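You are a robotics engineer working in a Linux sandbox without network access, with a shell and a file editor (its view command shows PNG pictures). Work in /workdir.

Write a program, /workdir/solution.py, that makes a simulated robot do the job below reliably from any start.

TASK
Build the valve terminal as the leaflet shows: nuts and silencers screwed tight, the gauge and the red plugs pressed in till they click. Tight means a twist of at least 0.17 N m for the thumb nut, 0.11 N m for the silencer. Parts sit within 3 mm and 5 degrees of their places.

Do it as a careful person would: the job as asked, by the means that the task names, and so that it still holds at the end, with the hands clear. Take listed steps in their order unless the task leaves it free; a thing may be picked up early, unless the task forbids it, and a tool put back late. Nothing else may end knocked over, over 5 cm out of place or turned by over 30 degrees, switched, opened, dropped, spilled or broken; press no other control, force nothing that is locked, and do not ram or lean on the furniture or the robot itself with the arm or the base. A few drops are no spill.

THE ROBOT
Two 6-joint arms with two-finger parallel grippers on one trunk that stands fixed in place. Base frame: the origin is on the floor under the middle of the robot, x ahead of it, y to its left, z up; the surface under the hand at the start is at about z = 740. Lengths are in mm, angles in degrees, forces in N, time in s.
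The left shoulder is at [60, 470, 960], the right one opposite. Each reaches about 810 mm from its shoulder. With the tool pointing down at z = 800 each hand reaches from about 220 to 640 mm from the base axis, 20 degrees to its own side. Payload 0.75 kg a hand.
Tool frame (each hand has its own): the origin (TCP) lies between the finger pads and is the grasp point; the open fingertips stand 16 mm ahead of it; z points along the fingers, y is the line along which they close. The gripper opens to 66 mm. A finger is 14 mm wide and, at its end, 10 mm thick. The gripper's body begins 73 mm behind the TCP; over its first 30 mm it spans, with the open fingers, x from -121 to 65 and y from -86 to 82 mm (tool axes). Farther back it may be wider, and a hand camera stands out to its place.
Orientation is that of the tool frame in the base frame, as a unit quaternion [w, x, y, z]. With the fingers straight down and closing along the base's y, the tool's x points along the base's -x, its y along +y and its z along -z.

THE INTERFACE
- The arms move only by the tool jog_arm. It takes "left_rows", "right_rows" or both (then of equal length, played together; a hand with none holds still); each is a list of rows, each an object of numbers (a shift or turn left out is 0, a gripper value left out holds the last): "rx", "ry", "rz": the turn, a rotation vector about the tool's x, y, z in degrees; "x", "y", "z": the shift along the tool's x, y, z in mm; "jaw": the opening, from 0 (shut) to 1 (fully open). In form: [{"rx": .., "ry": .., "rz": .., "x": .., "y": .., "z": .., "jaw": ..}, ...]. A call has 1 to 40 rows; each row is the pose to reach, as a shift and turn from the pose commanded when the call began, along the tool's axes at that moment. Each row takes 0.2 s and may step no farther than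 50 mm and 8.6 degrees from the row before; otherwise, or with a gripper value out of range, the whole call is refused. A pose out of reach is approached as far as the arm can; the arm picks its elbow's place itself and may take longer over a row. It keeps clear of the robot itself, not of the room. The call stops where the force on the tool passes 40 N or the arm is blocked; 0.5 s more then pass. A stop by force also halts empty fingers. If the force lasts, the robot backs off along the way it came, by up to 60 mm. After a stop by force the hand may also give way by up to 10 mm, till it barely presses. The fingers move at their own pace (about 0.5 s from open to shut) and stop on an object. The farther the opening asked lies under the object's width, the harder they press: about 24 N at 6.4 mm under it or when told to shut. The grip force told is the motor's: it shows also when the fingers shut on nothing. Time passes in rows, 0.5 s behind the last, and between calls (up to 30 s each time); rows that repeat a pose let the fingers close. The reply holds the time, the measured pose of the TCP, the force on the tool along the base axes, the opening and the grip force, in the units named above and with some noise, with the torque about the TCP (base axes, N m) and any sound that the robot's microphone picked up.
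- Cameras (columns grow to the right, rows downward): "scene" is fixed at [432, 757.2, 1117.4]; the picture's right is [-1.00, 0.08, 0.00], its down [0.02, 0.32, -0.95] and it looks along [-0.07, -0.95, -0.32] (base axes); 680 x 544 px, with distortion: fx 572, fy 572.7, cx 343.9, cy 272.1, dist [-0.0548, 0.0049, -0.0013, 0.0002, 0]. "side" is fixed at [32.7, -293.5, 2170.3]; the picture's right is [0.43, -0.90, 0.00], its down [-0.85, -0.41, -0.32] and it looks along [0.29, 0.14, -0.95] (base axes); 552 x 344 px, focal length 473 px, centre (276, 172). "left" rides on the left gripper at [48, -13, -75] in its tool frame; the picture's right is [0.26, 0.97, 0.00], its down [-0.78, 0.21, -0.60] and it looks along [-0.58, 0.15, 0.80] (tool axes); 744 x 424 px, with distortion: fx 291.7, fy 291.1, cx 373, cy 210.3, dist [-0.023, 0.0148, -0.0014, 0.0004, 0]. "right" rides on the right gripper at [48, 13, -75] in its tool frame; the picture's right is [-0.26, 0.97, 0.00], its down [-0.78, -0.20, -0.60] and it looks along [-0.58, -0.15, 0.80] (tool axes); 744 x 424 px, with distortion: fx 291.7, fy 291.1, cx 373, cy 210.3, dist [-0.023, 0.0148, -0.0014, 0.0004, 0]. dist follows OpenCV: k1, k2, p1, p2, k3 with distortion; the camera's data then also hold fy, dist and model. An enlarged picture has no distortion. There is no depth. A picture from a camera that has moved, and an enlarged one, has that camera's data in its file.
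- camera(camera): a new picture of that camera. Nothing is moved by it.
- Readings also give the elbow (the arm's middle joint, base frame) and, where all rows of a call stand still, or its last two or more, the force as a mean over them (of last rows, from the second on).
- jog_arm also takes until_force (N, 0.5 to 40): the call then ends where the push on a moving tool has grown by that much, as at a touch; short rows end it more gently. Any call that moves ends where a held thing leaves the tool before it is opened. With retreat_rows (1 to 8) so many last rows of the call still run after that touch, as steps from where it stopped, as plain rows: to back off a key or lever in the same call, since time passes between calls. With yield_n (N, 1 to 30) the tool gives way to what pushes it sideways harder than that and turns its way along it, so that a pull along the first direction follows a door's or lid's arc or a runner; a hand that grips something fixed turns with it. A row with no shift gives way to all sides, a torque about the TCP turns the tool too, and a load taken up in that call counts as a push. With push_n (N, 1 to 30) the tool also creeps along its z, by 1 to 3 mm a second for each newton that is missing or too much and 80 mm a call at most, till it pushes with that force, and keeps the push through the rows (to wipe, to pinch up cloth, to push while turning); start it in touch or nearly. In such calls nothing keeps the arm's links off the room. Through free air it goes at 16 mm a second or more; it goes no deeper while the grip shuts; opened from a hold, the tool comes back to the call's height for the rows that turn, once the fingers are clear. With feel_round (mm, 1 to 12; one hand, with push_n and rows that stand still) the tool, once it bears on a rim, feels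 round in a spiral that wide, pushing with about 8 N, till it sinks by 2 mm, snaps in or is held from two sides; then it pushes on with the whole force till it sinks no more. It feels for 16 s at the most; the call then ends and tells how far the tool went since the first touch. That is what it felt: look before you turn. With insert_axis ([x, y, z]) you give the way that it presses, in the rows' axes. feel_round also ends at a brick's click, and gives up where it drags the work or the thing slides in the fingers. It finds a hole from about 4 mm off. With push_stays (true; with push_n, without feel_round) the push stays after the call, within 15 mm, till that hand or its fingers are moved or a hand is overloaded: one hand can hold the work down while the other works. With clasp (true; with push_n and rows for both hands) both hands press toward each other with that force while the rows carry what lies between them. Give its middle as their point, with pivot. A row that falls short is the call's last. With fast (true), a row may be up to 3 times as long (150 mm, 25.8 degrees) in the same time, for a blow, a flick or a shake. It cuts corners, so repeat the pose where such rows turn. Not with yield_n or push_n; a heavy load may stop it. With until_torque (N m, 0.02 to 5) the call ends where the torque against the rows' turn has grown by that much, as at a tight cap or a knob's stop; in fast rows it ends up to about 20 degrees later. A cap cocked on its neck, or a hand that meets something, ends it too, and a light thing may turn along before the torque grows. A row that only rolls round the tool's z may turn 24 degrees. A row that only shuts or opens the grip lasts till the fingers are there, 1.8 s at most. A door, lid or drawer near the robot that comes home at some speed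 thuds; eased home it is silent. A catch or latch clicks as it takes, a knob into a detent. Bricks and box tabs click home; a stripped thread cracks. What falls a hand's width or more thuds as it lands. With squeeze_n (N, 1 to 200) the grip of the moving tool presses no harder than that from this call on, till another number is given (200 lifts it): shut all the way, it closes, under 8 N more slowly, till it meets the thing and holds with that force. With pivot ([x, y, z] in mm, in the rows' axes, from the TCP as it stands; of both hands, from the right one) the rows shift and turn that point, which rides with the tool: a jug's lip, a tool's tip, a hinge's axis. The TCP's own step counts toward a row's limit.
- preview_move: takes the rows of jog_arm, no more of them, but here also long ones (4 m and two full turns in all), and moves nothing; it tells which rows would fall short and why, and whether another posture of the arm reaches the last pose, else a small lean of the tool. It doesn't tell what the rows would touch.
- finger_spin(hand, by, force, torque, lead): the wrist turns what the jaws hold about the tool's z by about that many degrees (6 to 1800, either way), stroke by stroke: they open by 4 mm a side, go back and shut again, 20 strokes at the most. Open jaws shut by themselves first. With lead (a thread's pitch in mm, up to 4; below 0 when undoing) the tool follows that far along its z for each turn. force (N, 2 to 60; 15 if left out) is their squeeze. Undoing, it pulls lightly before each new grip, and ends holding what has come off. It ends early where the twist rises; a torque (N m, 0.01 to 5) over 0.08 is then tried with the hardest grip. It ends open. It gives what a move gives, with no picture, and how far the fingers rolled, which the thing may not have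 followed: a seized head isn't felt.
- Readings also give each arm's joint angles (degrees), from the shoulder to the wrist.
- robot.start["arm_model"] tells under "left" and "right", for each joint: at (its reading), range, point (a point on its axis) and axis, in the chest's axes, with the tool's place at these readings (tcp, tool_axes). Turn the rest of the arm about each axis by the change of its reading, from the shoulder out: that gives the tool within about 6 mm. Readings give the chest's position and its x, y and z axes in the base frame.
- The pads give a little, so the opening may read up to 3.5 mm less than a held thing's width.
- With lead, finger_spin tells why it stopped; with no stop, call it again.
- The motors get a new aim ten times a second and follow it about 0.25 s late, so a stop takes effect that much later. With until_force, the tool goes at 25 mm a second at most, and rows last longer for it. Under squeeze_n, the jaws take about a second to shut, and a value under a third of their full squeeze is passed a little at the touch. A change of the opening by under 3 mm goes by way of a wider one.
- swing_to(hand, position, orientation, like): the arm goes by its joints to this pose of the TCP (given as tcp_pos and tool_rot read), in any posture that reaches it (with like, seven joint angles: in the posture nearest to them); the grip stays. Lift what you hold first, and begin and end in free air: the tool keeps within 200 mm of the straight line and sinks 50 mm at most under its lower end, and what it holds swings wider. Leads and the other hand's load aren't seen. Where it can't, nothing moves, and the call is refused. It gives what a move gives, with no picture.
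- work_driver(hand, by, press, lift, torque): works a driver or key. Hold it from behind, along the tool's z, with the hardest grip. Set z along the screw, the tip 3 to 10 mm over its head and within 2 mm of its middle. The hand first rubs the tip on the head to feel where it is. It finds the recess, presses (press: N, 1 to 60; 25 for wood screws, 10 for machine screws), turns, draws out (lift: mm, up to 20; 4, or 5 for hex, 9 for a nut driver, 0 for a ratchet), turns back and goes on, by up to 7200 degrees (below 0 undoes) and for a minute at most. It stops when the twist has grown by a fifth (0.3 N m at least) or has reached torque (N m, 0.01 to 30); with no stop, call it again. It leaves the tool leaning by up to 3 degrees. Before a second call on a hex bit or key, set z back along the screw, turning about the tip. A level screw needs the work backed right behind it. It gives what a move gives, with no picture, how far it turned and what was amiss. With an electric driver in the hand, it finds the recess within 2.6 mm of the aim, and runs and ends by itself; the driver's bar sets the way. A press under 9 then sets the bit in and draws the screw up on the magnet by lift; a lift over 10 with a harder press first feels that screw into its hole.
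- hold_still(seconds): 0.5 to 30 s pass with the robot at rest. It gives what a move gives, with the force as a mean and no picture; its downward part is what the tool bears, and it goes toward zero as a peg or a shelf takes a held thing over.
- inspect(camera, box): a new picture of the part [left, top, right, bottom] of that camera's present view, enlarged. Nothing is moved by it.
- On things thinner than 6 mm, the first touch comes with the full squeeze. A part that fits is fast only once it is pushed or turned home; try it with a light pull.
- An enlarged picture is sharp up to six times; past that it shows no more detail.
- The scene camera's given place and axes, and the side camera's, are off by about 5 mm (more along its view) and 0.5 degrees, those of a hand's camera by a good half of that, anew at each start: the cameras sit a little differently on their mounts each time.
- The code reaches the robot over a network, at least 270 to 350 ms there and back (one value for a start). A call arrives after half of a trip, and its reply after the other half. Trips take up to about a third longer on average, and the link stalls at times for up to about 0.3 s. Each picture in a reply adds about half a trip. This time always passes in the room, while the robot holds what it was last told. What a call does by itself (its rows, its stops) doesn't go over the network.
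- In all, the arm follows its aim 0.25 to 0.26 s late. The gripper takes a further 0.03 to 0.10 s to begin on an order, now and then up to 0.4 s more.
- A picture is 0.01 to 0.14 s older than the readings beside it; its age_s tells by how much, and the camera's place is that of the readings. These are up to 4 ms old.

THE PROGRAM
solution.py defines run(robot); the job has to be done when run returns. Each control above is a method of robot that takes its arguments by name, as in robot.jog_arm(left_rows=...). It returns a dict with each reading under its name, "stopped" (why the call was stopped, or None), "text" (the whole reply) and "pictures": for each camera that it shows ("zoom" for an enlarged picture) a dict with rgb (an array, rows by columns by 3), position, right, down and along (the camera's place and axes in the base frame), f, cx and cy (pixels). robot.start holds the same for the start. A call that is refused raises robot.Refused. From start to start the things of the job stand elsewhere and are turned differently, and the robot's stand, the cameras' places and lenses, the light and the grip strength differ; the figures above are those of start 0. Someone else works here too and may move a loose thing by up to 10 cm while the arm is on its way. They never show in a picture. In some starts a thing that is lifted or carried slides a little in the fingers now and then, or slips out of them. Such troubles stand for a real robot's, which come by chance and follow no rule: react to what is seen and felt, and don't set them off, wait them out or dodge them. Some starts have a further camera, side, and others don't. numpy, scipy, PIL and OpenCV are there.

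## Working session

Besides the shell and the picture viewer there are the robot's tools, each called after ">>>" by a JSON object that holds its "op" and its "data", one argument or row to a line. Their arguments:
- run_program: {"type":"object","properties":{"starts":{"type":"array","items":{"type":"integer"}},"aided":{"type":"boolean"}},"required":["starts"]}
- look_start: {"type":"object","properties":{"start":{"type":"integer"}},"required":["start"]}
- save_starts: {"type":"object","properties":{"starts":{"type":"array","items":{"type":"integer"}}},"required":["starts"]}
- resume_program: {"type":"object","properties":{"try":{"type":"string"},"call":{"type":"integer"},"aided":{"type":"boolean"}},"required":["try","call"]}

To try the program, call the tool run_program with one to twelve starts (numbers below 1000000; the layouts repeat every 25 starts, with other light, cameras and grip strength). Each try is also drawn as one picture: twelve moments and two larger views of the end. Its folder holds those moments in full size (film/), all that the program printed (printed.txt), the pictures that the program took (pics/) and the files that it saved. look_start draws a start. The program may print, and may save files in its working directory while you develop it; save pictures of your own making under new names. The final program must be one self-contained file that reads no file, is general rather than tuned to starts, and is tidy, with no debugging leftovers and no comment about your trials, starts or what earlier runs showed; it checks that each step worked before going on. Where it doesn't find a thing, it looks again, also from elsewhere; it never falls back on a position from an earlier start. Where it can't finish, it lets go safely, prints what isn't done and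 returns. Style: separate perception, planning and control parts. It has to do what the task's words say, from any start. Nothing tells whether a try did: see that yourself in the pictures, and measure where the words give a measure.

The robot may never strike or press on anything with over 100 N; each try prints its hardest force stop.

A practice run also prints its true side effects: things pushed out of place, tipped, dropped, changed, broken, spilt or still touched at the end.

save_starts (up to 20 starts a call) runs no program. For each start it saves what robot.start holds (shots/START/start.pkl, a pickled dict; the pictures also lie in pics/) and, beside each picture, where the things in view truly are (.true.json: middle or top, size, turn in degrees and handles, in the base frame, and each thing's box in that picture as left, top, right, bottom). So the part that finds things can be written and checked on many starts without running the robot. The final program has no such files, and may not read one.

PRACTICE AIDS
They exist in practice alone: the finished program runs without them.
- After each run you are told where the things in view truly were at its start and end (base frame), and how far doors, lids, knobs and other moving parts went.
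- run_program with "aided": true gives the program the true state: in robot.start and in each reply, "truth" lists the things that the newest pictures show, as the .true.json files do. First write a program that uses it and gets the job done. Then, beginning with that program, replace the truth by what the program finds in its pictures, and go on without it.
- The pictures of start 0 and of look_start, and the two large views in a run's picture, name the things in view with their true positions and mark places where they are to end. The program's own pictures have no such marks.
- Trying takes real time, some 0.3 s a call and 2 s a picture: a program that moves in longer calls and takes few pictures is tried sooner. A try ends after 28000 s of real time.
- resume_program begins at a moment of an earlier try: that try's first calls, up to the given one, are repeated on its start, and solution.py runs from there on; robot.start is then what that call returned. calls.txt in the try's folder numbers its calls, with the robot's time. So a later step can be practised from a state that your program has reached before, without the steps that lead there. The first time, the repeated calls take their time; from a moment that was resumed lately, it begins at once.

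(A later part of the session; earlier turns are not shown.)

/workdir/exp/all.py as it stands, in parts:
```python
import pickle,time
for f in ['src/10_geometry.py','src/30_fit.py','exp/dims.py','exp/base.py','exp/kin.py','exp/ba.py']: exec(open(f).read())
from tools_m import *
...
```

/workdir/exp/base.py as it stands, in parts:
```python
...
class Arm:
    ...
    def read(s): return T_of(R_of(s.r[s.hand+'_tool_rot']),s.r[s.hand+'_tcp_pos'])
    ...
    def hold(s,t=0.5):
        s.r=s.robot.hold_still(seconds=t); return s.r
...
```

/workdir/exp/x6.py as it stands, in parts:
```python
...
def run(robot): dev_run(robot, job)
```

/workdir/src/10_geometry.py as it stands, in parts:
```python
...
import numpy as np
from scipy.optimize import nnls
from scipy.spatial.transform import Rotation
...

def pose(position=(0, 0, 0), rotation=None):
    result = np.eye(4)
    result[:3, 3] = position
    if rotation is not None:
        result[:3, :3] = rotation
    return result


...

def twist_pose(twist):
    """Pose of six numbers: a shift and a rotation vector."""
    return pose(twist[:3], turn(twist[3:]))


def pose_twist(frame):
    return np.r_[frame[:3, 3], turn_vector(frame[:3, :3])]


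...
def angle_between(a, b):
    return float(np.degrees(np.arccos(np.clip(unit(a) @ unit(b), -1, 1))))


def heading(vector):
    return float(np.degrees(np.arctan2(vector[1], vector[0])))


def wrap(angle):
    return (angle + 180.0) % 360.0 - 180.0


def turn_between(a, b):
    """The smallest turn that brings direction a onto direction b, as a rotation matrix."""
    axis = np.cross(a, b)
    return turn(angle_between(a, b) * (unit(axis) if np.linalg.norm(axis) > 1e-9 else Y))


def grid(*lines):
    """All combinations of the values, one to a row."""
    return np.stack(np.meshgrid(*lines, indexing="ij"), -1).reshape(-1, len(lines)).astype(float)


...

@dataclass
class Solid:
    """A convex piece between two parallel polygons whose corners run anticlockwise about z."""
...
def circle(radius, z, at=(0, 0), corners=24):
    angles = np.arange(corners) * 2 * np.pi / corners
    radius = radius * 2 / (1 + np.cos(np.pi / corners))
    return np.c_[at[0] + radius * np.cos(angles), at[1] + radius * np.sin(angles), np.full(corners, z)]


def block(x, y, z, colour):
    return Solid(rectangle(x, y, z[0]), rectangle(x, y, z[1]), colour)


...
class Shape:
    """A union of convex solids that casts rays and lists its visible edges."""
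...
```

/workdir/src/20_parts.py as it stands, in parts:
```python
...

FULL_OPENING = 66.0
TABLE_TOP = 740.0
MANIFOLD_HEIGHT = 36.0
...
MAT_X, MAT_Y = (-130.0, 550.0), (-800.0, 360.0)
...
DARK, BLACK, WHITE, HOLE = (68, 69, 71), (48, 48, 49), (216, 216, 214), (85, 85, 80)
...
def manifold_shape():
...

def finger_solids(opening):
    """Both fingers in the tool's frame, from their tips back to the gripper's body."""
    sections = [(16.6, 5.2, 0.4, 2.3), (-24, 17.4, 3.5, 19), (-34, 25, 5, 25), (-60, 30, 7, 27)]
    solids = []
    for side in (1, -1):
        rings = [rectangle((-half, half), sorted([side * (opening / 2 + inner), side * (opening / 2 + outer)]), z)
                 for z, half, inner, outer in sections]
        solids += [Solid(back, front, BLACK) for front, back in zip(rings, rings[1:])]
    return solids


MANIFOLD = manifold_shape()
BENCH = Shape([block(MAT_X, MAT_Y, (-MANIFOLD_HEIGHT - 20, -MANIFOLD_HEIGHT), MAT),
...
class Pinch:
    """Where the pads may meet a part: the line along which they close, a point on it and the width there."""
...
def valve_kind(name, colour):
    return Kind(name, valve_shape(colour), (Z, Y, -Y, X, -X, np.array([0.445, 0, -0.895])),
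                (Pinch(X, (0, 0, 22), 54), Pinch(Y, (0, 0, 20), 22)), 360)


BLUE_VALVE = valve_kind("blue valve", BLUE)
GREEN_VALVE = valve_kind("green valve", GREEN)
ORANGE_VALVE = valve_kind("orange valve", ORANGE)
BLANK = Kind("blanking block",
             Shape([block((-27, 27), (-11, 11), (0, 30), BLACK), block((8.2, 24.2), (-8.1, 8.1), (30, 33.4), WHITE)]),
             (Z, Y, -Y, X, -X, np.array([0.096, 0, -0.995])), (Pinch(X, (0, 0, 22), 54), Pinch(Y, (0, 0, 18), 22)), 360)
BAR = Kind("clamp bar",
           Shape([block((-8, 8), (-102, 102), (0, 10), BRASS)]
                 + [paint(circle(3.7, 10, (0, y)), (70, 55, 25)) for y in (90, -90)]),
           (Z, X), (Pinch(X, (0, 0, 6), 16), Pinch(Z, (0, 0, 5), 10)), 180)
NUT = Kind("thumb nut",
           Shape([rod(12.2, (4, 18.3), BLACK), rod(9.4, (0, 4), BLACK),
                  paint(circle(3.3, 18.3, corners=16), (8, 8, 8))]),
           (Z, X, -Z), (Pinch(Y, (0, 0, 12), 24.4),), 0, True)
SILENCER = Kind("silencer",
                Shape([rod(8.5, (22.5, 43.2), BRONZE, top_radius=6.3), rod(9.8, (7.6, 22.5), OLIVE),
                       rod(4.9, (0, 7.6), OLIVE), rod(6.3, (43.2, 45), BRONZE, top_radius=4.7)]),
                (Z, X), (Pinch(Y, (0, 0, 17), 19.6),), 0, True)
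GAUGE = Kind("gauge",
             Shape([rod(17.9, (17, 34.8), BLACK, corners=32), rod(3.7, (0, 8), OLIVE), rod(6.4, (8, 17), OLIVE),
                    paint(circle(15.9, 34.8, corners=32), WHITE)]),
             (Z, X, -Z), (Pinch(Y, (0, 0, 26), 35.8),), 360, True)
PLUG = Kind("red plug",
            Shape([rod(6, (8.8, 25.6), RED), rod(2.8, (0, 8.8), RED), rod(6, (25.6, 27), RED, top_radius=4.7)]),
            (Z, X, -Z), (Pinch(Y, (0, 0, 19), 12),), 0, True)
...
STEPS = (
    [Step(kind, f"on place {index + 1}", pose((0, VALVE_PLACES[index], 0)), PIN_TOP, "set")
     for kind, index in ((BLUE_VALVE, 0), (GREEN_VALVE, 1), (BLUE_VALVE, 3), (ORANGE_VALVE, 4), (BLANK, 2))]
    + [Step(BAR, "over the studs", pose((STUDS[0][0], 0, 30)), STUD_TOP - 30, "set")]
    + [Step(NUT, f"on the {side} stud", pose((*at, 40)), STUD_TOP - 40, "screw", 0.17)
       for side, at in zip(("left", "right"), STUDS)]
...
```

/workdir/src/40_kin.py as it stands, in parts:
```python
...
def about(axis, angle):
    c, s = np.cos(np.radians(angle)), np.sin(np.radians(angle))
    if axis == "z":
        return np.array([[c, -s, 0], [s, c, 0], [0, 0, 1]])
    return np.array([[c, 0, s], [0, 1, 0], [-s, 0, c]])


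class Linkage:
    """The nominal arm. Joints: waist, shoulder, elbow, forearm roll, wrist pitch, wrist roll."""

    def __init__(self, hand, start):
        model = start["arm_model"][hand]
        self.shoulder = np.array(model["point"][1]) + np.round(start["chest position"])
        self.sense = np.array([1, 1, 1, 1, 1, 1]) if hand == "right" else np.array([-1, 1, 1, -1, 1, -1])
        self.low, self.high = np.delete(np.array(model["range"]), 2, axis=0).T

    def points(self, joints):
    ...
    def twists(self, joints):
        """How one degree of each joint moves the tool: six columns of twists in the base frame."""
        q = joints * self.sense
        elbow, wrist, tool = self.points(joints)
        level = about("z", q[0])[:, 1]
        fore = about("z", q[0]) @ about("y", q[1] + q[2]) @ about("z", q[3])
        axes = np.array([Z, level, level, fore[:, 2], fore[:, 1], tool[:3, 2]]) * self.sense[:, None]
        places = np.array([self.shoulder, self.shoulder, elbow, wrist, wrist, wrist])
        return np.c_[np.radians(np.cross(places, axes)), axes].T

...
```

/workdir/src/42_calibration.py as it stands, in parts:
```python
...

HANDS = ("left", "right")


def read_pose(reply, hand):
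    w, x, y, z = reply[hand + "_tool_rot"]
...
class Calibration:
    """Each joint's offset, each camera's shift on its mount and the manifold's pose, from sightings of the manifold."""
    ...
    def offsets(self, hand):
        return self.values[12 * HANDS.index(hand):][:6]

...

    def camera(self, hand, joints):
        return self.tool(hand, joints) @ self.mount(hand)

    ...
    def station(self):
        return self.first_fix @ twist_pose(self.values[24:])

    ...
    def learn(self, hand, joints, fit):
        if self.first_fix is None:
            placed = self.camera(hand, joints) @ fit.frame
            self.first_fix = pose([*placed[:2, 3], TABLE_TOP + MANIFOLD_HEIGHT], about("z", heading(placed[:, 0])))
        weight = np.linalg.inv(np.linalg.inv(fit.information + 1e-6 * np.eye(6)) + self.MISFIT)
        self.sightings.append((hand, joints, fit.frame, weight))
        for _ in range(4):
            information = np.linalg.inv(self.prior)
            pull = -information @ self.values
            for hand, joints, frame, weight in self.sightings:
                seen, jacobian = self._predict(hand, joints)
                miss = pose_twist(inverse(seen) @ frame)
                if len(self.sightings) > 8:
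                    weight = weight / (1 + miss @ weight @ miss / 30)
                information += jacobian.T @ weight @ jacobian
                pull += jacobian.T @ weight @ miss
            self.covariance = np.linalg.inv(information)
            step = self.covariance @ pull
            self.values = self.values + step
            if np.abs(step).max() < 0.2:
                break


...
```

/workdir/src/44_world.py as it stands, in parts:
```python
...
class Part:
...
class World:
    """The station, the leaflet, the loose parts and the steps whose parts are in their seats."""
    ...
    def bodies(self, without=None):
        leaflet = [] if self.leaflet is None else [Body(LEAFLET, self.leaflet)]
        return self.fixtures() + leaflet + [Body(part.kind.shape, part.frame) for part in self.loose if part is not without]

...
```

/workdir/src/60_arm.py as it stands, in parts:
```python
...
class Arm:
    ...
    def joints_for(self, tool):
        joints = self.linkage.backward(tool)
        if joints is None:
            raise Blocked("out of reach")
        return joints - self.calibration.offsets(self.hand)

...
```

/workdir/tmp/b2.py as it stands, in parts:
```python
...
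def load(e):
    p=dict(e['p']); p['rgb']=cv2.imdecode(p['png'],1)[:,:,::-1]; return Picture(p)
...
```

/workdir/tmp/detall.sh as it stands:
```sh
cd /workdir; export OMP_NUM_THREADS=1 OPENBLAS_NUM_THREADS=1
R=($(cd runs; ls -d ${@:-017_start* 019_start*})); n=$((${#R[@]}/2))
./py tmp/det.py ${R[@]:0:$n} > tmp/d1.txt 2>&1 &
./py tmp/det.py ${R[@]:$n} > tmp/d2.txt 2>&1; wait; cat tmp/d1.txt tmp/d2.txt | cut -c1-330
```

View /workdir/tmp/a.png

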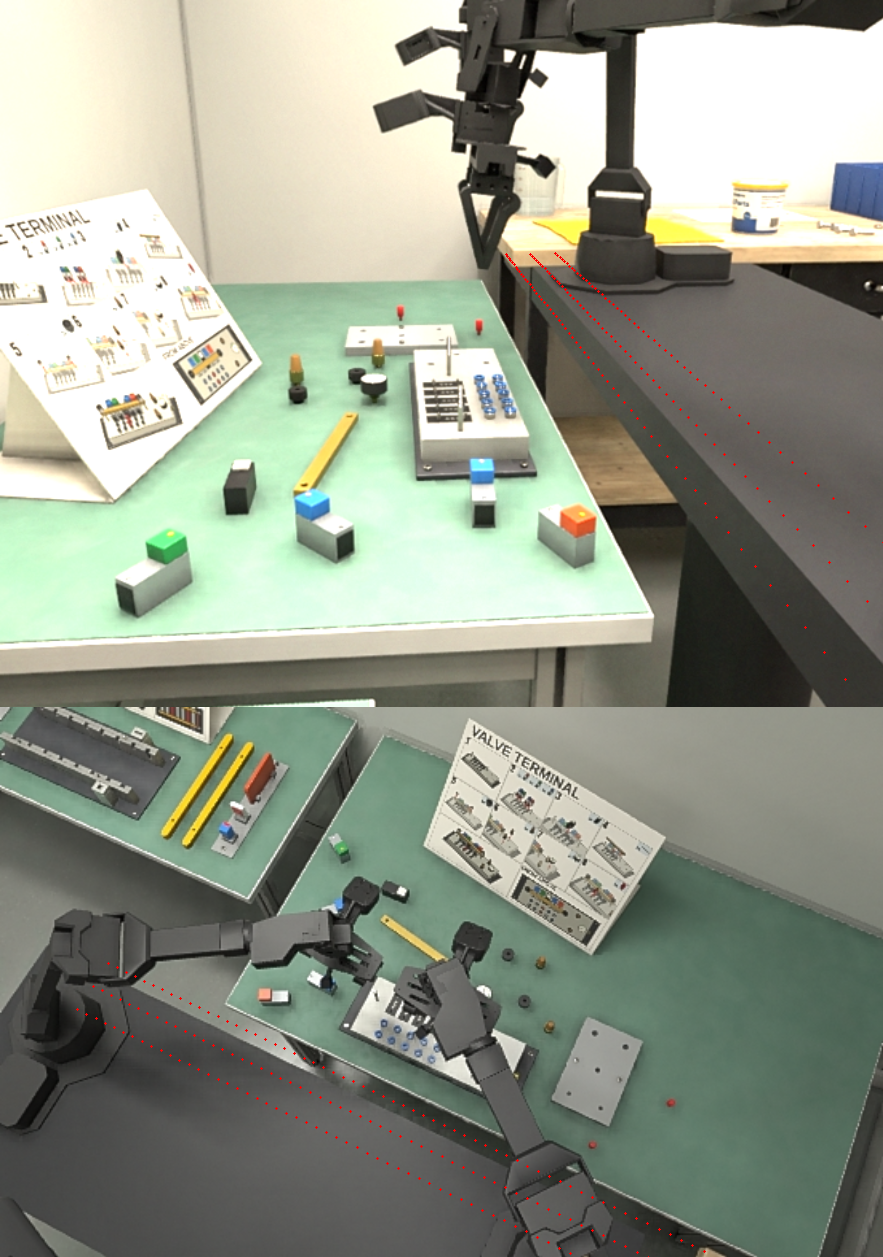

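```bash
cd /workdir && ./py - <<'E'
s=open('src/10_geometry.py').read()
a=s.index("def pose(position"); b=s.index("def twist_pose")
s=s[:a]+'''def about(axis, angles):
    """Rotation matrices about a unit axis, one for each angle."""
    angles = np.radians(angles)[..., None, None]
    return (np.cos(angles) * np.eye(3) + np.sin(angles) * np.cross(np.eye(3), axis)
            + (1 - np.cos(angles)) * np.outer(axis, axis))


def pose(position=(0, 0, 0), rotation=np.eye(3)):
    result = np.zeros(np.broadcast_shapes(np.shape(position)[:-1], rotation.shape[:-2]) + (4, 4))
    result[..., :3, :3], result[..., :3, 3], result[..., 3, 3] = rotation, position, 1
    return result


def turned(axis, angles):
    return pose(rotation=about(axis, angles))


def yawed(angles):
    return turned(Z, angles)


def inverse(frame):
    back = frame[:3, :3].T
    return pose(-back @ frame[:3, 3], back)


def apply(frames, points):
    """Points given in a frame, or in each of a stack of frames, as seen from outside."""
    points = np.asarray(points, float) @ np.swapaxes(frames[..., :3, :3], -1, -2)
    return points + (frames[:3, 3] if frames.ndim == 2 else frames[:, None, :3, 3])


def moved(frame, shift):
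    return pose(shift) @ frame


def raised(frame, height):
    return moved(frame, np.multiply.outer(height, Z))


'''+s[b:]
s=s.replace('''@dataclass
class Body:''','''def skin(solids, step):
    """The solids' corners and points all over their faces, about `step` apart."""
    def between(first, last):
        return np.linspace(first, last, int(np.linalg.norm(last - first, axis=-1).max() * 2 / step) + 2).reshape(-1, 3)

    points = [np.r_[solid.bottom, solid.top] for solid in solids if len(solid.top) == 4]
    corners = sum(map(len, points))
    for solid in solids:
        bottom, top = (between(ring, np.roll(ring, 1, axis=0)) for ring in (solid.bottom, solid.top))
        count = min(len(bottom), len(top))
        bottom, top = (np.linspace(ring, np.roll(ring, 1, axis=0), count).reshape(-1, 3)
                       for ring in (solid.bottom, solid.top))
        points += [between(bottom, top), between(bottom, bottom.mean(0)), between(top, top.mean(0))]
    points = np.concatenate(points)
    return points[np.union1d(np.arange(corners), np.unique(np.round(points / step), axis=0, return_index=True)[1])]


@dataclass
class Body:''')
s=s.replace('''        bottom, top = (between(ring, np.roll(ring, 1, axis=0)) for ring in (solid.bottom, solid.top))
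        count = min(len(bottom), len(top))
''','''        count = int(np.linalg.norm(solid.bottom - np.roll(solid.bottom, 1, axis=0), axis=1).max() * 2 / step) + 2
''')
s=s.replace("from scipy.optimize import nnls","from scipy.ndimage import maximum_filter1d, uniform_filter1d\nfrom scipy.optimize import nnls")
open('src/10_geometry.py','w').write(s)

s=open('src/20_parts.py').read()
a=s.index("def finger_solids"); b=s.index("MANIFOLD = manifold_shape()")
s=s[:a]+s[b:]
s=s.replace("FULL_OPENING = 66.0\n","")
open('src/20_parts.py','w').write(s)

s=open('src/42_calibration.py').read()
s=s.replace('about("z", heading(placed[:, 0]))','about(Z, heading(placed[:, 0]))').replace('HANDS = ("left", "right")\n\n\n','')
open('src/42_calibration.py','w').write(s)
E
git -C /workdir status >/dev/null 2>&1 || echo nogit
rm src/40_kin.py
cat > src/25_robot.py <<'E'


# ======================================================================================
# The robot: the shape of a hand in the tool's frame, and the kinematics of an arm
# ======================================================================================

HANDS = ("left", "right")
FULL_OPENING = 66.0
FINGERTIP = 16.6
UPPER_ARM = (59.55, 300.0)
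FOREARM = 300.0
WRIST_TO_TCP = 199.6

DECK = Shape([block((0, 170), (-700, 700), (TABLE_TOP, 835), BLACK)])
HOUSING = [block((-35, 35), (-80, 80), (-105, -73), BLACK), block((33, 65), (-26, 26), (-102, -72), BLACK),
           block((-121, -35), (-25, 25), (-145, -97), BLACK), block((-42, 42), (-42, 42), (-240, -105), BLACK)]


def finger_solids(opening):
    """Both fingers, from their tips back to the housing."""
    sections = [(FINGERTIP, 5.2, 5.2, 0.4, 2.3), (-24, 17.4, 14.5, 3.5, 19), (-34, 25, 19, 5, 25), (-70, 31, 28, 7, 28)]
    solids = []
    for side in (np.eye(4), yawed(180)):
        rings = [apply(side, np.c_[[-wide, wide, narrow, -narrow], opening / 2 + np.repeat([inner, outer], 2), [z] * 4])
                 for z, wide, narrow, inner, outer in sections]
        solids += [Solid(back, front, BLACK) for front, back in itertools.pairwise(rings)]
    return solids


def hand_pose(position, yaw=0.0, tilt=0.0):
    """The tool pointing down with its camera toward the robot, then tilted to point ahead, then turned about z."""
    return pose(position, about(Z, yaw) @ about(Y, 180.0 - tilt))


class Linkage:
    """The nominal arm. Joints: waist, shoulder, elbow, forearm roll, wrist pitch, wrist roll."""

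    def __init__(self, hand, start):
        model = start["arm_model"][hand]
        self.shoulder = np.array(model["point"][1]) + np.round(start["chest position"])
        self.sense = np.array([1, 1, 1, 1, 1, 1]) if hand == "right" else np.array([-1, 1, 1, -1, 1, -1])

    def _places(self, joints):
        q = joints * self.sense
        upper = about(Z, q[0]) @ about(Y, q[1])
        elbow = self.shoulder + upper @ [UPPER_ARM[0], 0, UPPER_ARM[1]]
        fore = upper @ about(Y, q[2]) @ about(Z, q[3])
        wrist = elbow + FOREARM * fore[:, 2]
        tool = fore @ about(Y, q[4]) @ about(Z, q[5])
        return pose(elbow, upper), pose(wrist, fore), pose(wrist + WRIST_TO_TCP * tool[:, 2], tool)

    def forward(self, joints):
        return self._places(joints)[2]

    def twists(self, joints):
        """How one degree of each joint moves the tool: six columns of twists in the base frame."""
        elbow, wrist, tool = (frame[:3].T for frame in self._places(joints))
        axes = np.array([Z, elbow[1], elbow[1], wrist[2], wrist[1], tool[2]]) * self.sense[:, None]
        places = np.array([self.shoulder, self.shoulder, elbow[3], wrist[3], wrist[3], wrist[3]])
        return np.c_[np.radians(np.cross(places, axes)), axes].T

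    def backward(self, tools, near=None):
        """Joint angles for poses of the tool, elbow up and wrist bent down; the arm stretches for those too far."""
        x, y, z = np.moveaxis(tools[..., :3, 3] - WRIST_TO_TCP * tools[..., :3, 2] - self.shoulder, -1, 0)
        upper, offset = np.hypot(*UPPER_ARM), np.arctan2(*UPPER_ARM)
        bend = np.arccos(np.clip((x * x + y * y + z * z - upper ** 2 - FOREARM ** 2) / (2 * upper * FOREARM), -1, 1))
        lean = np.arctan2(np.hypot(x, y), z) - np.arctan2(FOREARM * np.sin(bend), upper + FOREARM * np.cos(bend))
        arm = np.degrees([np.arctan2(y, x), lean - offset, bend + offset])
        rest = about(Y, -arm[1] - arm[2]) @ about(Z, -arm[0]) @ tools[..., :3, :3]
        wrist = np.degrees([np.arctan2(rest[..., 1, 2], rest[..., 0, 2]), np.arccos(np.clip(rest[..., 2, 2], -1, 1)),
                            np.arctan2(rest[..., 2, 1], -rest[..., 2, 0])])
        joints = np.moveaxis(np.concatenate([arm, wrist]), 0, -1) * self.sense
        return joints if near is None else near + wrap(joints - near)
E
cat > src/50_plan.py <<'E'


# ======================================================================================
# Planning: clear ways for the hands
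# ======================================================================================

FINGER_POINTS = skin(finger_solids(0), 8)
HOUSING_POINTS = skin(HOUSING, 26)


def finger_points(opening):
    return FINGER_POINTS + np.outer(np.sign(FINGER_POINTS[:, 1]), Y) * opening / 2


class Terrain:
    """Maps of how high things stand, seen from above, with their outlines widened by three margins."""

    TIGHT, NEAR, WIDE = 1.0, 6.0, 13.0
    CORNER, SIZE = np.array([100, -900]), np.array([950, 1500])

    def __init__(self, bodies):
        pieces = [apply(body.frame, np.r_[solid.bottom, solid.top])
                  for body in bodies + [Body(DECK, np.eye(4))] for solid in body.shape.solids if not solid.painted]
        self.maps = {margin: np.full(self.SIZE[::-1], TABLE_TOP, np.float32)
                     for margin in (self.TIGHT, self.NEAR, self.WIDE)}
        for corners in sorted(pieces, key=lambda corners: corners[:, 2].max()):
            outline = cv2.convexHull(np.round(corners[:, :2] - self.CORNER).astype(np.int32))
            for margin, heights in self.maps.items():
                cv2.fillConvexPoly(heights, outline, corners[:, 2].max())
                cv2.polylines(heights, [outline], True, corners[:, 2].max(), int(2 * margin))

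    def height(self, points, margin):
        x, y = (np.clip(points[..., axis] + (0.5 - self.CORNER[axis]), 0, self.SIZE[axis] - 1).astype(int)
                for axis in (0, 1))
        return self.maps[margin][y, x]

    def gap(self, points, margin):
        """How high above the terrain the lowest point of each set stays."""
        return np.min(points[..., 2] - self.height(points, margin), axis=-1)

    def crowding(self, tools, opening, give=0.0):
        """A cost for each pose of a hand that comes down from above; infinite where it would touch something."""
        costs = np.full(len(tools), np.inf)
        for first in range(0, len(tools), 2000):
            chosen = np.arange(first, min(first + 2000, len(tools)))
            chosen = chosen[self.gap(apply(tools[chosen], HOUSING_POINTS), self.WIDE) > 6 - give]
            fingers = apply(tools[chosen], finger_points(opening))
            costs[chosen] = np.where(self.gap(fingers, self.TIGHT) > 0.4 - give,
                                     np.clip((2.5 - self.gap(fingers, self.NEAR)) / 6, 0, 1), np.inf)
        return costs


def route(terrain, linkage, start, goal, points):
    """Poses of the tool from one set of joint angles to another, lifted where `points` of it would come too low."""
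    count = int(np.abs((goal - start) * [2, 2, 2, 1, 1, 0.7]).max() / 5) + 2
    tools = np.array([linkage.forward(joints) for joints in np.linspace(start, goal, count)])
    lift = np.maximum(12 - terrain.gap(apply(tools, points), Terrain.WIDE), 0)
    return raised(tools, uniform_filter1d(maximum_filter1d(lift, 9), 7))


# ======================================================================================
# Planning: grasps, and where to set a part down when no one grasp brings it to its seat
# ======================================================================================

@dataclass
class Grasp:
    """The tool's pose in a part's frame, and the part's width between the fingers."""
    tool: np.ndarray
    width: float


@dataclass
class Pick:
    """How to take a part: the hand, its pose and its opening on the way down, and how the part will sit in it."""
    hand: str
    tool: np.ndarray
    opening: float
    grasp: Grasp
    cost: float


@functools.cache
def grasps_of(kind):
    """All grasps to choose from: the tool's poses, the widths, and a cost that favours a deep hold."""
    tools, widths, costs = [], [], []
    for pinch in kind.pinches:
        spins = np.arange(0, 360, 15 if kind.is_round else 180)
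        closing = pose(rotation=turn_between(Y, pinch.axis))
        flips = yawed(spins) @ closing if kind.is_round else closing @ yawed(spins)
        for overlap, cost in ((10.0, 0.0), (5.5, 0.2), (2.0, 0.7)):
            leans = turned(Y, np.arange(0, 360, 7.5)) @ pose((0, 0, overlap - FINGERTIP))
            more = (pose(pinch.point) @ flips[:, None] @ leans).reshape(-1, 4, 4)
            tools.append(more)
            widths += [pinch.width] * len(more)
            costs += [cost] * len(more)
    return np.concatenate(tools), np.array(widths), np.array(costs)


def strain(joints, tools):
    """A cost for each posture: a stretched arm and a slanting hand are less exact."""
    _, shoulder, elbow, forearm, pitch, roll = np.abs(np.moveaxis(joints, -1, 0))
    slant = np.degrees(np.arccos(np.clip(-tools[..., 2, 2], -1, 1)))
    cost = (np.maximum(75 - elbow, 0) / 30) ** 2 + (slant / 45) ** 2 + (forearm / 90) ** 2 + (roll / 330) ** 2
    possible = (shoulder < 64) & (elbow > 26) & (elbow < 155) & (forearm < 90) & (abs(pitch - 66) < 50) & (roll < 160)
    return np.where(possible, cost, np.inf)


class Plan:
    """The cheapest chain of picks and placings that brings a loose part to its step's seat.

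    `places` are the poses in which the part may be let go, the seats first, and `to_go` is what it costs from there.
    Without a step, any free place away from where the part lies now will do."""

    STOP_COST = 2.5
    SEAT_WEIGHT = 3.0
    PICK_ROOM, SEAT_ROOM = 16.0, 8.0

    def __init__(self, world, part, step):
        self.part, self.step, self.kind = part, step, part.kind
        self.linkages = world.calibration.linkages
        self.terrain = Terrain(world.bodies(without=part))
        self.grasps, self.widths, self.grasp_costs = grasps_of(self.kind)
        seats = np.zeros((0, 4, 4))
        if step is not None:
            seats = world.station @ step.seat @ yawed(np.arange(0, 360, self.kind.alike or 15))
        self.seats = len(seats)
        self.places = np.concatenate([seats, self._stops(world.station)])
        self.to_go = np.where((np.arange(len(self.places)) < self.seats) | (step is None), 0.0, np.inf)
        costs = self._place_costs(self.grasps, self.widths) + self.grasp_costs / 2
        for _ in range(4):
            self.onward = np.min(costs + self.to_go[:, None], axis=1)
            self.to_go = np.minimum(self.to_go, self.STOP_COST + np.min(costs + self.onward[:, None], axis=(0, 2)))

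    def _stops(self, station):
        """Free poses on the mat, at spots that are handy for the left hand, for the right one and for both."""
        spots = apply(station, grid(np.arange(MAT_X[0] + 45, 300, 15), np.arange(-520, MAT_Y[1] - 60, 15),
                                    [-MANIFOLD_HEIGHT]))
        room = np.concatenate([circle(radius, 0) for radius in np.arange(5, min(self.kind.shape.radius, 25) + 18, 10)])
        spots = spots[self.terrain.gap(spots[:, None] + room, Terrain.WIDE) > -2]
        if self.step is None:
            spots = spots[np.linalg.norm(spots - self.part.frame[:3, 3], axis=1) > 120]
        left, right = (np.linalg.norm((spots - self.linkages[hand].shoulder)[:, :2], axis=1) for hand in HANDS)
        detour = np.linalg.norm(spots - station[:3, 3], axis=1) / 4
        rests = self.kind.rests()
        frames = (yawed(np.arange(0, 360, 30))[:, None] @ rests[:1 if self.part.frame[2, 2] > 0.9 else 3]).reshape(-1, 4, 4)
        outline, stops = skin(self.kind.shape.solids, 12), []
        for awkwardness in (np.abs(left - 430) + detour, np.abs(right - 430) + detour, np.maximum(left, right)):
            taken = []
            for spot in spots[np.argsort(awkwardness)]:
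                if all(np.linalg.norm(spot - other) > 55 for other in taken):
                    points = apply(moved(frames, spot), outline)
                    on_mat = apply(inverse(station), points)[..., 0].min(1) > MAT_X[0] - 0.25 * self.kind.shape.radius
                    free = on_mat & (self.terrain.height(points, Terrain.WIDE).max(1) < spot[2] + 2)
                    stops += list(moved(frames[free], spot))
                    taken += [spot] * int(free.any())
                    if len(taken) == 2:
                        break
        return np.reshape(stops, (-1, 4, 4))

    def _costs(self, frames, grasps, openings, slant, give=0.0):
        """Costs by hand, frame and grasp of the hand being there, slanting by at most so much."""
        costs = np.full((len(HANDS), len(frames), len(grasps)), np.inf)
        upright = frames[:, 2, :3] @ grasps[:, :3, 2].T < -np.cos(np.radians(slant))
        level = np.abs(frames[:, 2, :3] @ grasps[:, :3, 1].T) < 0.13 + 0.1 * give
        for opening in np.unique(openings):
            frame, grasp = np.nonzero(upright & level & (openings == opening))
            tools = frames[frame] @ grasps[grasp]
            strains = np.array([strain(self.linkages[hand].backward(tools), tools) for hand in HANDS])
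            reached = np.isfinite(strains).any(0)
            strains[:, reached] += self.terrain.crowding(tools[reached], min(opening, FULL_OPENING), give)
            costs[:, frame, grasp] = strains
        return costs

    def _place_costs(self, grasps, widths, give=0.0):
        stops = self._costs(self.places[self.seats:], grasps, widths + self.PICK_ROOM, 58, give)
        if self.step is None:
            return stops
        slant = (31 if self.step.fixing == "set" else 2) + 2 * give
        seats = self._costs(self.places[:self.seats], grasps, widths + self.SEAT_ROOM, slant, give) * self.SEAT_WEIGHT
        if self.step.fixing == "screw":
            seats += 3 * np.isinf(seats).mean(1, keepdims=True)
        return np.concatenate([seats, stops], axis=1)

    def pick(self, hands_now):
        """The best way to take the part, or None. `hands_now` gives the poses in which the hands are, by hand.

        A long part far out may be taken askew, so that the closing fingers turn it."""
        best, frame = None, self.part.frame
        middle = apply(frame, self.kind.shape.middle)
        outline = skin(self.kind.shape.solids, 12)
        for skew in [0] + ([] if self.kind.is_round else [10, -10, 20, -20, 30, -30, 40, -40]):
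            sweep = pose(middle) @ yawed(np.linspace(0, skew, 12)) @ moved(frame, -middle)
            if skew and self.terrain.gap(apply(sweep, outline), Terrain.NEAR).min() < -3:
                continue
            openings = np.minimum(self.widths + self.PICK_ROOM + abs(skew) / 2, FULL_OPENING)
            costs = self._costs(sweep[-1:], self.grasps, openings, 58)[:, 0] + self.onward + self.grasp_costs / 2
            tools = sweep[-1] @ self.grasps
            for index, hand in enumerate(HANDS):
                likeness = np.einsum("nij,ij->n", tools[:, :3, :3], hands_now[hand][:3, :3])
                costs[index] += 0.15 * np.sqrt(np.maximum(3 - likeness, 0))
            if skew:
                costs += np.where(self.widths < 30, 2 + abs(skew) / 6, np.inf)
            index, grasp = np.unravel_index(costs.argmin(), costs.shape)
            if costs[index, grasp] < (np.inf if best is None else best.cost):
                best = Pick(HANDS[index], tools[grasp], openings[grasp], Grasp(self.grasps[grasp], self.widths[grasp]),
                            costs[index, grasp])
            if best is not None and best.cost < 6:
                break
        return best

    def place(self, hand, grasp):
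        """Where to bring the part as it is held now, and whether that is its seat; None when nowhere will do."""
        costs = self._place_costs(grasp.tool[None], np.array([grasp.width]), give=1.5)[HANDS.index(hand), :, 0]
        index = np.argmin(costs + np.minimum(self.to_go, 100))
        return (self.places[index], index < self.seats) if np.isfinite(costs[index]) else (None, False)
E
cat > tmp/plan.py <<'E'
import glob,sys
exec(''.join(open(f).read() for f in sorted(glob.glob('src/[1-5]*.py')))+open('exp/dev.py').read()+open('exp/data.py').read())
NAMES={'clamp bar':BAR,'thumb nut':NUT,'silencer':SILENCER,'blanking plug':PLUG,'pressure gauge':GAUGE}
LAY=pickle.load(open('tmp/lay.pkl','rb')); S=pickle.load(open('shots/0/start.pkl','rb'))
ST=pickle.load(open('tmp/stations.pkl','rb'))
def world(k):
    C=Calibration(S); C.first_fix=ST[k][0]; W=World(C); W.leaflet=ST[k][1]
    for i,t in enumerate(LAY[k][:13]):
        kind=[BLUE_VALVE,GREEN_VALVE,BLANK,BLUE_VALVE,ORANGE_VALVE][i] if i<5 else NAMES[t['name']]
        W.loose.append(Part(kind,pose([*t['centre'][:2],t['foot_top_z'][0]])@yawed(t['yaw']+90)@kind.rests()[int(t['tilt']>45)]))
    return W
def desc(W,h,T):
    q=W.calibration.linkages[h].backward(T); return '%s%d/e%d'%(h[0].upper(),angle_between(T[:3,2],-Z),q[2])
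if __name__=='__main__':
  print(len(FINGER_POINTS),len(HOUSING_POINTS))
  for k in map(int,sys.argv[1:]):
    W=world(k); out=[]; t0=time.time(); now={h:hand_pose((0,0,0)) for h in HANDS}
    for step in STEPS:
        parts=[p for p in W.loose if p.kind is step.kind]; part=parts[0]; s=''
        for n in range(5):
            P=Plan(W,part,step); pk=P.pick(now)
            if pk is None: s+=' NONE'; break
            sk=pose_twist(inverse(part.frame)@pk.tool@inverse(pk.grasp.tool))[5]
            if n==0: s+='%.0f'%pk.cost
            s+=' '+desc(W,pk.hand,pk.tool)+('~%d'%round(sk) if abs(sk)>1 else '')
            fr,seat=P.place(pk.hand,pk.grasp); s+='>'+desc(W,pk.hand,fr@pk.grasp.tool)[1:]
            if seat: break
            part.frame=fr
        W.loose.remove(part); W.seated.append(step); out.append(step.kind.name.split()[0][:3]+' '+s)
    print(k,'%.0fs'%(time.time()-t0),' | '.join(out),flush=True)
E
./py - <<'E'
import glob,sys
exec(''.join(open(f).read() for f in sorted(glob.glob('src/[1-5]*.py')))+open('exp/dev.py').read()+open('exp/data.py').read())
print(open('exp/data.py').read())
import json
for k in (0,1):
    names={}
    for f in glob.glob(f'shots/{k}/pics/*.true.json'):
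        d=json.load(open(f)); 
        for t in (d if isinstance(d,list) else d.get('things',[])): names[t['name']]=t
    print([ (n,t.get('centre'),t.get('yaw')) for n,t in names.items() if n not in ('solenoid valve',)])
E
```

```text
nogit
# offline helpers: survey logs with truth
def load_log(run): return pickle.load(open(f'/workdir/runs/{run}/log.pkl','rb'))
ORDER=['blue valve','green valve','blanking block','blue valve','orange valve']
def truth_things(L):
    out={}
    for e in L:
        if isinstance(e[2],dict):
            for t in e[2].get('truth',[]): out[(t['name'],tuple(t['centre']))]=t
    return list(out.values())

[('blanking block', [592.0, 78.0, 757.0], -179.0), ('clamp bar', [512.0, -22.0, 745.0], -102.0), ('thumb nut', [491.0, -255.0, 749.0], -67.0), ('silencer', [576.0, -253.0, 762.0], -167.0), ('blanking plug', [290.0, -478.0, 754.0], -148.0), ('pressure gauge', [464.0, -177.0, 757.0], 143.0)]
[('blanking block', [625.0, -11.0, 757.0], 170.0), ('clamp bar', [669.0, 211.0, 745.0], 78.0), ('thumb nut', [348.0, -342.0, 749.0], -75.0), ('silencer', [371.0, -435.0, 762.0], 120.0), ('blanking plug', [524.0, -295.0, 754.0], 133.0), ('pressure gauge', [550.0, -463.0, 757.0], 124.0), ('light sensor', [604.0, 502.0, 770.0], -90.0), ('reflector', [659.0, 502.0, 773.0], -90.0), ('side guide', [687.0, 576.0, 749.0], 0.0)]
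```

```bash
cd /workdir && sed -i 's/rests\[:1 if self.part.frame\[2, 2\] > 0.9 else 3\]/rests[:1 if self.part.frame[2, 2] > 0.9 else 2]/' src/50_plan.py && cat >> tmp/det.py <<'E'
    pickle.dump((A@W.station,pose([*lf['centre'][:2],740])@yawed(lf['yaw']+90)),open('tmp/st_%d.pkl'%(int(run.split('start')[1])%25),'wb'))
E
bash tmp/detall.sh | cut -c1-60 | head -3; ./py - <<'E'
import pickle,glob,numpy as np
ST={int(f[7:-4]):pickle.load(open(f,'rb')) for f in glob.glob('tmp/st_*.pkl')}
pickle.dump(ST,open('tmp/stations.pkl','wb'))
print({k:np.round(v[0][:2,3]).tolist() for k,v in sorted(ST.items())})
E
./py tmp/plan.py 0 1
```

```text
017_start25 minsup 0 t 4 20 worst [5.1 6.5] leaf [ 6. -3.] 3
017_start26 minsup 0.83 t 3 13 worst [5.5 2.5] leaf [-3.  4.
017_start27 minsup 0.83 t 4 16 worst [1.9 3.5] leaf [5. 6.] 
{0: [373.0, -88.0], 1: [423.0, -38.0], 2: [423.0, -38.0], 3: [425.0, -38.0], 4: [374.0, -38.0], 5: [371.0, -89.0], 6: [424.0, -39.0], 7: [423.0, -38.0], 8: [373.0, -88.0], 9: [374.0, -88.0], 10: [422.0, -37.0], 11: [422.0, -38.0], 12: [424.0, -88.0], 13: [424.0, -88.0], 14: [425.0, -38.0], 16: [423.0, -38.0], 17: [424.0, -38.0], 19: [424.0, -38.0], 20: [424.0, -38.0], 23: [424.0, -38.0]}
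377 175
0 22s blu 2 L15/e62>15/e61 | gre 6 L15/e51>15/e114 L22/e77>22/e61 | blu 4 R22/e41>22/e68 | ora 4 L0/e118>0/e102 R15/e49>14/e104 | bla 7 L29/e44>29/e74 R15/e47>14/e93 | cla 5 R22/e50>22/e101 | thu 3 R0/e44>0/e53 | thu 1 R0/e85>0/e101 | sil 1 R0/e100>0/e107 | sil 1 R0/e56>0/e121 | gau 0 R0/e80>0/e120 | red 0 R0/e113>0/e90 | red 0 R0/e146>0/e94
1 25s blu 1 L15/e87>14/e64 | gre 12 R22/e44~20>22/e99 R15/e114>15/e62 | blu 4 L29/e71>29/e54 | ora 2 R15/e49>15/e84 | bla  NONE | cla 20 L37/e51~40>37/e79 L22/e107>22/e58 | thu 5 L15/e52>15/e115 L0/e101>0/e59 | thu 0 R0/e128>0/e80 | sil 1 R0/e80>0/e87 | sil 1 R0/e129>0/e103 | gau 0 R0/e83>0/e102 | red 4 R7/e48>7/e107 R0/e100>0/e66 | red 0 R0/e81>0/e71
```

```bash
cd /workdir && ./py - <<'E'
s=open('src/50_plan.py').read()
s=s.replace("(shoulder < 64)","(shoulder < 68)")
s=s.replace("strain(self.linkages[hand].backward(tools), tools)","strain(self.calibration.joints_for(hand, tools), tools)")
s=s.replace("        self.linkages = world.calibration.linkages\n","        self.calibration = world.calibration\n")
s=s.replace("self.linkages[hand].shoulder)[:, :2], axis=1) for hand in HANDS)","linkage.shoulder)[:, :2], axis=1)\n                       for linkage in self.calibration.linkages.values())")
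open('src/50_plan.py','w').write(s)
s=open('src/42_calibration.py').read()
s=s.replace('''    def camera(self, hand, joints):''','''    def joints_for(self, hand, tools):
        return self.linkages[hand].backward(tools) - self.offsets(hand)

    def camera(self, hand, joints):''')
open('src/42_calibration.py','w').write(s)
s=open('src/20_parts.py').read()
s=s.replace("Pinch(Y, (0, 0, 20), 22)","Pinch(Y, (0, 0, 22), 22)").replace("Pinch(Y, (0, 0, 18), 22)","Pinch(Y, (0, 0, 22), 22)")
open('src/20_parts.py','w').write(s)
E
export OMP_NUM_THREADS=1 OPENBLAS_NUM_THREADS=1
./py tmp/plan.py 0 1 2 3 4 5 6 7 8 9 > tmp/d1.txt & ./py tmp/plan.py 10 11 12 13 14 16 17 19 20 23 > tmp/d2.txt; wait; cat tmp/d1.txt tmp/d2.txt | sed 's/\/e/\//g'; grep -h "cal" runs/01[79]_*/notes.txt | head -0
```

```text
377 175
0 20s blu 2 L15/62>15/61 | gre 6 L15/51>15/114 L22/77>22/61 | blu 3 R22/39>22/69 | ora 4 L0/118>0/102 R15/49>14/104 | bla 6 L29/43>29/85 R15/49>14/93 | cla 5 R15/36>14/95 | thu 3 R0/44>0/53 | thu 1 R0/85>0/101 | sil 1 R0/100>0/107 | sil 1 R0/56>0/121 | gau 0 R0/80>0/120 | red 0 R0/113>0/90 | red 0 R0/146>0/94
1 22s blu 1 L15/87>14/64 | gre 11 R22/38~-10>22/93 R15/115>15/62 | blu 4 L29/71>29/54 | ora 2 R15/49>15/84 | bla 14 R52/47~-20>52/81 R7/108>7/62 | cla 16 L30/42~40>29/66 | thu 5 L15/52>15/115 L0/101>0/59 | thu 0 R0/128>0/80 | sil 1 R0/80>0/87 | sil 1 R0/129>0/103 | gau 0 R0/83>0/102 | red 3 R0/31>0/66 | red 0 R0/81>0/71
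2 26s blu 4 L22/64>22/73 L15/103>14/65 | gre 2 L22/84>22/64 | blu 4 L29/109>29/53 | ora 7 L0/115>0/104 R29/41>30/94 | bla 6 L30/39>29/64 | cla  NONE | thu 8 R29/55>29/45 L0/101>0/59 | thu 1 R0/57>0/80 | sil 5 R22/52>22/103 R0/80>0/87 | sil 4 R22/61>22/102 R0/80>0/103 | gau 0 R0/129>0/102 | red  NONE | red 0 R0/95>0/71
3 27s blu 1 L15/89>14/64 | gre 3 R15/49>15/62 | blu 4 L29/65>29/53 | ora 7 L0/112>0/104 R29/39>30/94 | bla 5 L30/49>29/64 | cla 7 L22/38>22/57 | thu 6 R29/94>29/48 L0/101>0/59 | thu 1 R0/71>0/80 | sil 1 R0/128>0/87 | sil 5 R29/48>29/82 R0/101>0/103 | gau 4 R22/59>22/103 R0/80>0/102 | red 1 R0/127>0/65 | red 1 R0/89>0/71
4 20s blu 4 L15/57>15/91 L7/103>7/69 | gre 1 R7/69>7/66 | blu 3 L22/76>22/59 | ora 5 R29/39>29/83 R0/87>0/82 | bla 4 R22/50>22/109 R7/87>7/75 | cla 10 L37/42>37/74 L15/109>14/61 | thu 1 L0/61>0/72 | thu 1 R0/57>0/91 | sil 1 R0/99>0/98 | sil 1 R0/66>0/112 | gau 0 R0/147>0/112 | red 0 R0/84>0/76 | red 0 R0/65>0/80
5 21s blu 1 L15/124>14/62 | gre 4 L14/77>14/51 | blu 6 L22/44>22/114 R15/40>15/99 | ora 5 L7/76>7/101 R22/52>22/76 | bla 3 L22/94>22/50 | cla 8 R7/36~-10>7/76 | thu 2 R0/146>0/54 | thu 1 R0/75>0/101 | sil 1 R0/112>0/106 | sil 1 R0/136>0/121 | gau 0 R0/147>0/120 | red 0 R0/130>0/91 | red 0 R0/120>0/95
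6 28s blu 1 L15/92>14/64 | gre 2 L22/101>22/64 | blu 4 L29/56>29/53 | ora 12 R14/35~30>14/90 R0/102>0/71 | bla 3 L22/96>22/54 | cla  NONE | thu 6 R29/70>29/49 L0/101>0/59 | thu 4 R15/62>15/101 R0/86>0/80 | sil 5 R29/54>29/77 R0/102>0/87 | sil 1 R0/77>0/104 | gau 0 R0/134>0/102 | red 0 R0/73>0/66 | red 1 R0/57>0/71
7 21s blu 5 L29/60>29/77 L15/95>14/65 | gre 2 L22/82>22/64 | blu 6 L0/98>0/104 R29/40>29/86 | ora 7 L0/96>0/104 R29/42>30/94 | bla 4 L22/86>22/55 | cla 5 L22/52>22/58 | thu 1 L0/78>0/59 | thu 4 R22/62>22/108 R0/85>0/80 | sil 3 R0/34>0/87 | sil 1 R0/113>0/103 | gau 1 R0/52>0/102 | red 0 R0/124>0/66 | red 0 R0/126>0/72
8 22s blu 1 L15/126>14/62 | gre 2 L22/91>22/61 | blu 4 L0/93>0/102 R15/50>15/99 | ora 1 R7/58>7/88 | bla 4 R29/57>29/77 R0/99>0/81 | cla 7 L22/51>22/53 | thu 4 R0/42>0/53 | thu 1 R0/76>0/101 | sil 1 R0/129>0/106 | sil 10 R0/101>0/99 R45/84>44/55 R0/99>0/121 | gau 0 R0/81>0/119 | red 0 R0/149>0/90 | red 0 R0/80>0/94
9 20s blu 2 L14/83>15/61 | gre 3 L22/48>22/60 | blu 4 L0/71>0/102 R15/48>14/99 | ora 4 L0/96>0/102 R15/48>14/104 | bla 3 R7/31>7/73 | cla 9 R15/34~-10>14/95 | thu 2 R0/75>0/52 | thu 1 R0/70>0/101 | sil 1 R0/117>0/106 | sil 1 R0/77>0/121 | gau 0 R0/133>0/120 | red 0 R0/63>0/89 | red 0 R0/91>0/93
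377 175
10 25s blu 6 L37/53>37/77 L15/111>15/65 | gre 6 L22/89>22/65 | blu 7 L15/64>15/111 L29/78>30/54 | ora 7 L0/84>0/105 R29/39>29/94 | bla 6 R15/34>15/113 R7/101>7/62 | cla 12 R29/39~-10>29/86 | thu 6 R29/91>29/48 L0/102>0/60 | thu 1 R0/136>0/80 | sil 5 R29/59>29/77 R0/99>0/87 | sil 1 R0/69>0/104 | gau 1 R0/59>0/103 | red  NONE | red 0 R0/128>0/71
11 24s blu 1 L15/119>14/65 | gre 3 L14/62>14/55 | blu 5 L29/48>29/53 | ora 10 L45/51>45/85 R29/39>30/94 | bla 4 L22/96>22/55 | cla 15 R29/43~-40>30/86 | thu 6 R29/95>29/49 L0/102>0/60 | thu 5 R15/118>15/100 R0/85>0/81 | sil 4 R15/51>15/112 R0/98>0/87 | sil 1 R0/133>0/104 | gau 0 R0/126>0/103 | red 1 R0/69>0/66 | red 2 R0/36>0/71
12 27s blu 5 L0/66>0/94 R22/52>22/75 | gre 0 R7/89>7/68 | blu 5 L7/67>7/96 R22/52>22/93 | ora 6 L29/51>29/79 R22/52>22/97 | bla 5 L0/95>0/94 R22/52>22/87 | cla 14 L29/44~20>29/48 | thu 6 R0/75>0/33 | thu 2 R0/36>0/90 | sil 1 R0/61>0/95 | sil 1 R0/61>0/112 | gau 8 R0/91>0/101 R45/80>44/68 R0/102>0/109 | red 1 R0/58>0/80 | red 0 R0/62>0/85
13 24s blu 2 R15/39>15/69 | gre 5 L0/91>0/94 R22/53>22/82 | blu 6 L29/56>29/79 R22/53>22/94 | ora 5 L7/68>7/101 R22/53>22/97 | bla 5 L0/113>0/94 R22/54>22/88 | cla 14 R37/42~-20>37/71 R0/101>0/71 | thu 7 R0/38>0/34 | thu 4 R22/67>22/100 R0/76>0/90 | sil 3 R0/33>0/95 | sil 0 R0/133>0/112 | gau 0 R0/76>0/109 | red 0 R0/63>0/80 | red  NONE
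14 18s blu 1 L15/93>15/64 | gre  NONE | blu 7 L7/114>7/69 L29/91>30/53 | ora 15 L52/46>52/49 R45/44>45/70 R0/101>0/70 | bla 3 L22/62>22/54 | cla 10 R22/37~-10>22/79 | thu 3 L0/42>0/59 | thu 1 R0/131>0/80 | sil 1 R0/82>0/87 | sil 1 R0/134>0/103 | gau 1 R0/48>0/102 | red 1 R0/130>0/65 | red 0 R0/125>0/71
16 28s blu 2 L22/57>22/72 | gre 2 L15/124>15/55 | blu 4 R29/40>29/89 | ora 14 L37/40~-10>37/89 R37/52>37/75 R0/100>0/71 | bla 3 R15/35>14/71 | cla 5 L22/69>22/58 | thu 6 R29/101>29/49 L0/101>0/59 | thu 2 R0/43>0/80 | sil 1 R0/52>0/87 | sil 9 R7/66>7/98 R45/75>44/69 R0/100>0/103 | gau 0 R0/135>0/102 | red 3 R0/32>0/66 | red 0 R0/115>0/71
17 29s blu 5 L29/53>29/94 L15/113>14/64 | gre 4 R22/45>22/70 | blu 4 L30/86>29/53 | ora 7 L0/75>0/104 R29/39>30/93 | bla 6 L15/54>15/114 L22/77>22/54 | cla  NONE | thu 5 L22/59>22/90 L0/101>0/59 | thu 2 R0/42>0/80 | sil 4 R15/59>15/122 R0/109>0/87 | sil 1 R0/96>0/103 | gau 0 R0/75>0/102 | red 1 R0/65>0/66 | red 4 R22/54>22/107 R0/86>0/71
19 27s blu 6 L29/40>29/79 L15/84>15/64 | gre 3 L22/81>22/64 | blu 8 L22/53>22/95 L29/73>30/53 | ora 7 L0/109>0/104 R29/38>29/93 | bla 4 L22/98>22/55 | cla 14 R29/45~-30>29/85 | thu 6 R29/100>29/49 L0/101>0/59 | thu 5 R7/43>7/92 R0/100>0/80 | sil 1 R0/64>0/87 | sil 5 R29/47>29/77 R0/99>0/103 | gau 0 R0/126>0/102 | red 1 R0/74>0/65 | red 0 R0/103>0/71
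20 24s blu 2 L7/62>7/55 | gre 2 L22/71>22/64 | blu 4 L29/85>30/54 | ora 7 L0/97>0/104 R29/40>29/94 | bla 6 L15/63>15/114 L22/101>22/55 | cla  NONE | thu 6 R29/102>29/48 L0/101>0/59 | thu 4 R15/58>15/101 R0/86>0/80 | sil 1 R0/130>0/87 | sil 1 R0/100>0/103 | gau 0 R0/131>0/102 | red 1 R0/120>0/65 | red 5 R14/41>14/84 R0/100>0/71
23 21s blu 2 L22/48>22/72 | gre 3 L14/51>15/55 | blu 4 L30/79>30/54 | ora 8 L15/42>15/117 R29/40>29/94 | bla 7 R15/36>15/112 R7/100>7/62 | cla  NONE | thu 6 R29/65>29/49 L0/101>0/59 | thu 1 R0/73>0/80 | sil 1 R0/51>0/87 | sil 1 R0/64>0/103 | gau 0 R0/129>0/102 | red 1 R0/115>0/66 | red 1 R0/45>0/71
```

```bash
cd /workdir && cat > tmp/plan2.py <<'E'
import sys; argv=sys.argv; __name__='x'
exec(open('tmp/plan.py').read())
ims=[]
for k in (2,6,17,20,23,1,11,19,13,12,14,10):
    W=world(k)
    if k not in (14,):
        W.loose=W.loose[5:]; W.seated=list(STEPS[:5])
    T=Terrain(W.bodies()); h=T.maps[Terrain.TIGHT]
    im=cv2.cvtColor(np.clip((h-740)*3+(h>741)*70+30,0,255).astype(np.uint8),cv2.COLOR_GRAY2BGR)
    for y in (470,-470):
        for r in (600,700): cv2.circle(im,(60-100,y+900),r,(0,0,255) if r==700 else (0,200,0),1)
    im=im[500:1260,130:760].transpose(1,0,2)[::-1,::-1].copy(); cv2.putText(im,str(k),(10,40),0,1.2,(0,255,255),2)
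    b=[p for p in W.loose if p.kind is BAR][0].frame
    print(k,b[:2,3],[(round(np.linalg.norm(b[:2,3]-[60,y])),round(abs(wrap(2*(heading(b[:,1])-heading(b[:2,3]-[60,y])))/2))) for y in (470,-470)])
    ims.append(cv2.resize(im,None,fx=.5,fy=.5,interpolation=cv2.INTER_AREA))
cv2.imwrite('tmp/a.png',np.vstack([np.hstack(ims[i:i+4]) for i in (0,4,8)]))
E
./py tmp/plan2.py
```

```text
2 [639.  60.] [(709, 60), (785, 43)]
6 [576.   9.] [(692, 57), (704, 38)]
17 [627. -59.] [(775, 53), (700, 48)]
20 [573.  -8.] [(701, 58), (690, 37)]
23 [604. -19.] [(731, 56), (707, 42)]
1 [669. 211.] [(662, 79), (914, 30)]
11 [582. -67.] [(749, 16), (659, 80)]
19 [ 596. -107.] [(788, 23), (647, 76)]
13 [600. -30.] [(736, 52), (697, 46)]
12 [570.  32.] [(672, 48), (716, 46)]
14 [553. -52.] [(718, 39), (646, 54)]
10 [562. -42.] [(717, 40), (660, 54)]
```

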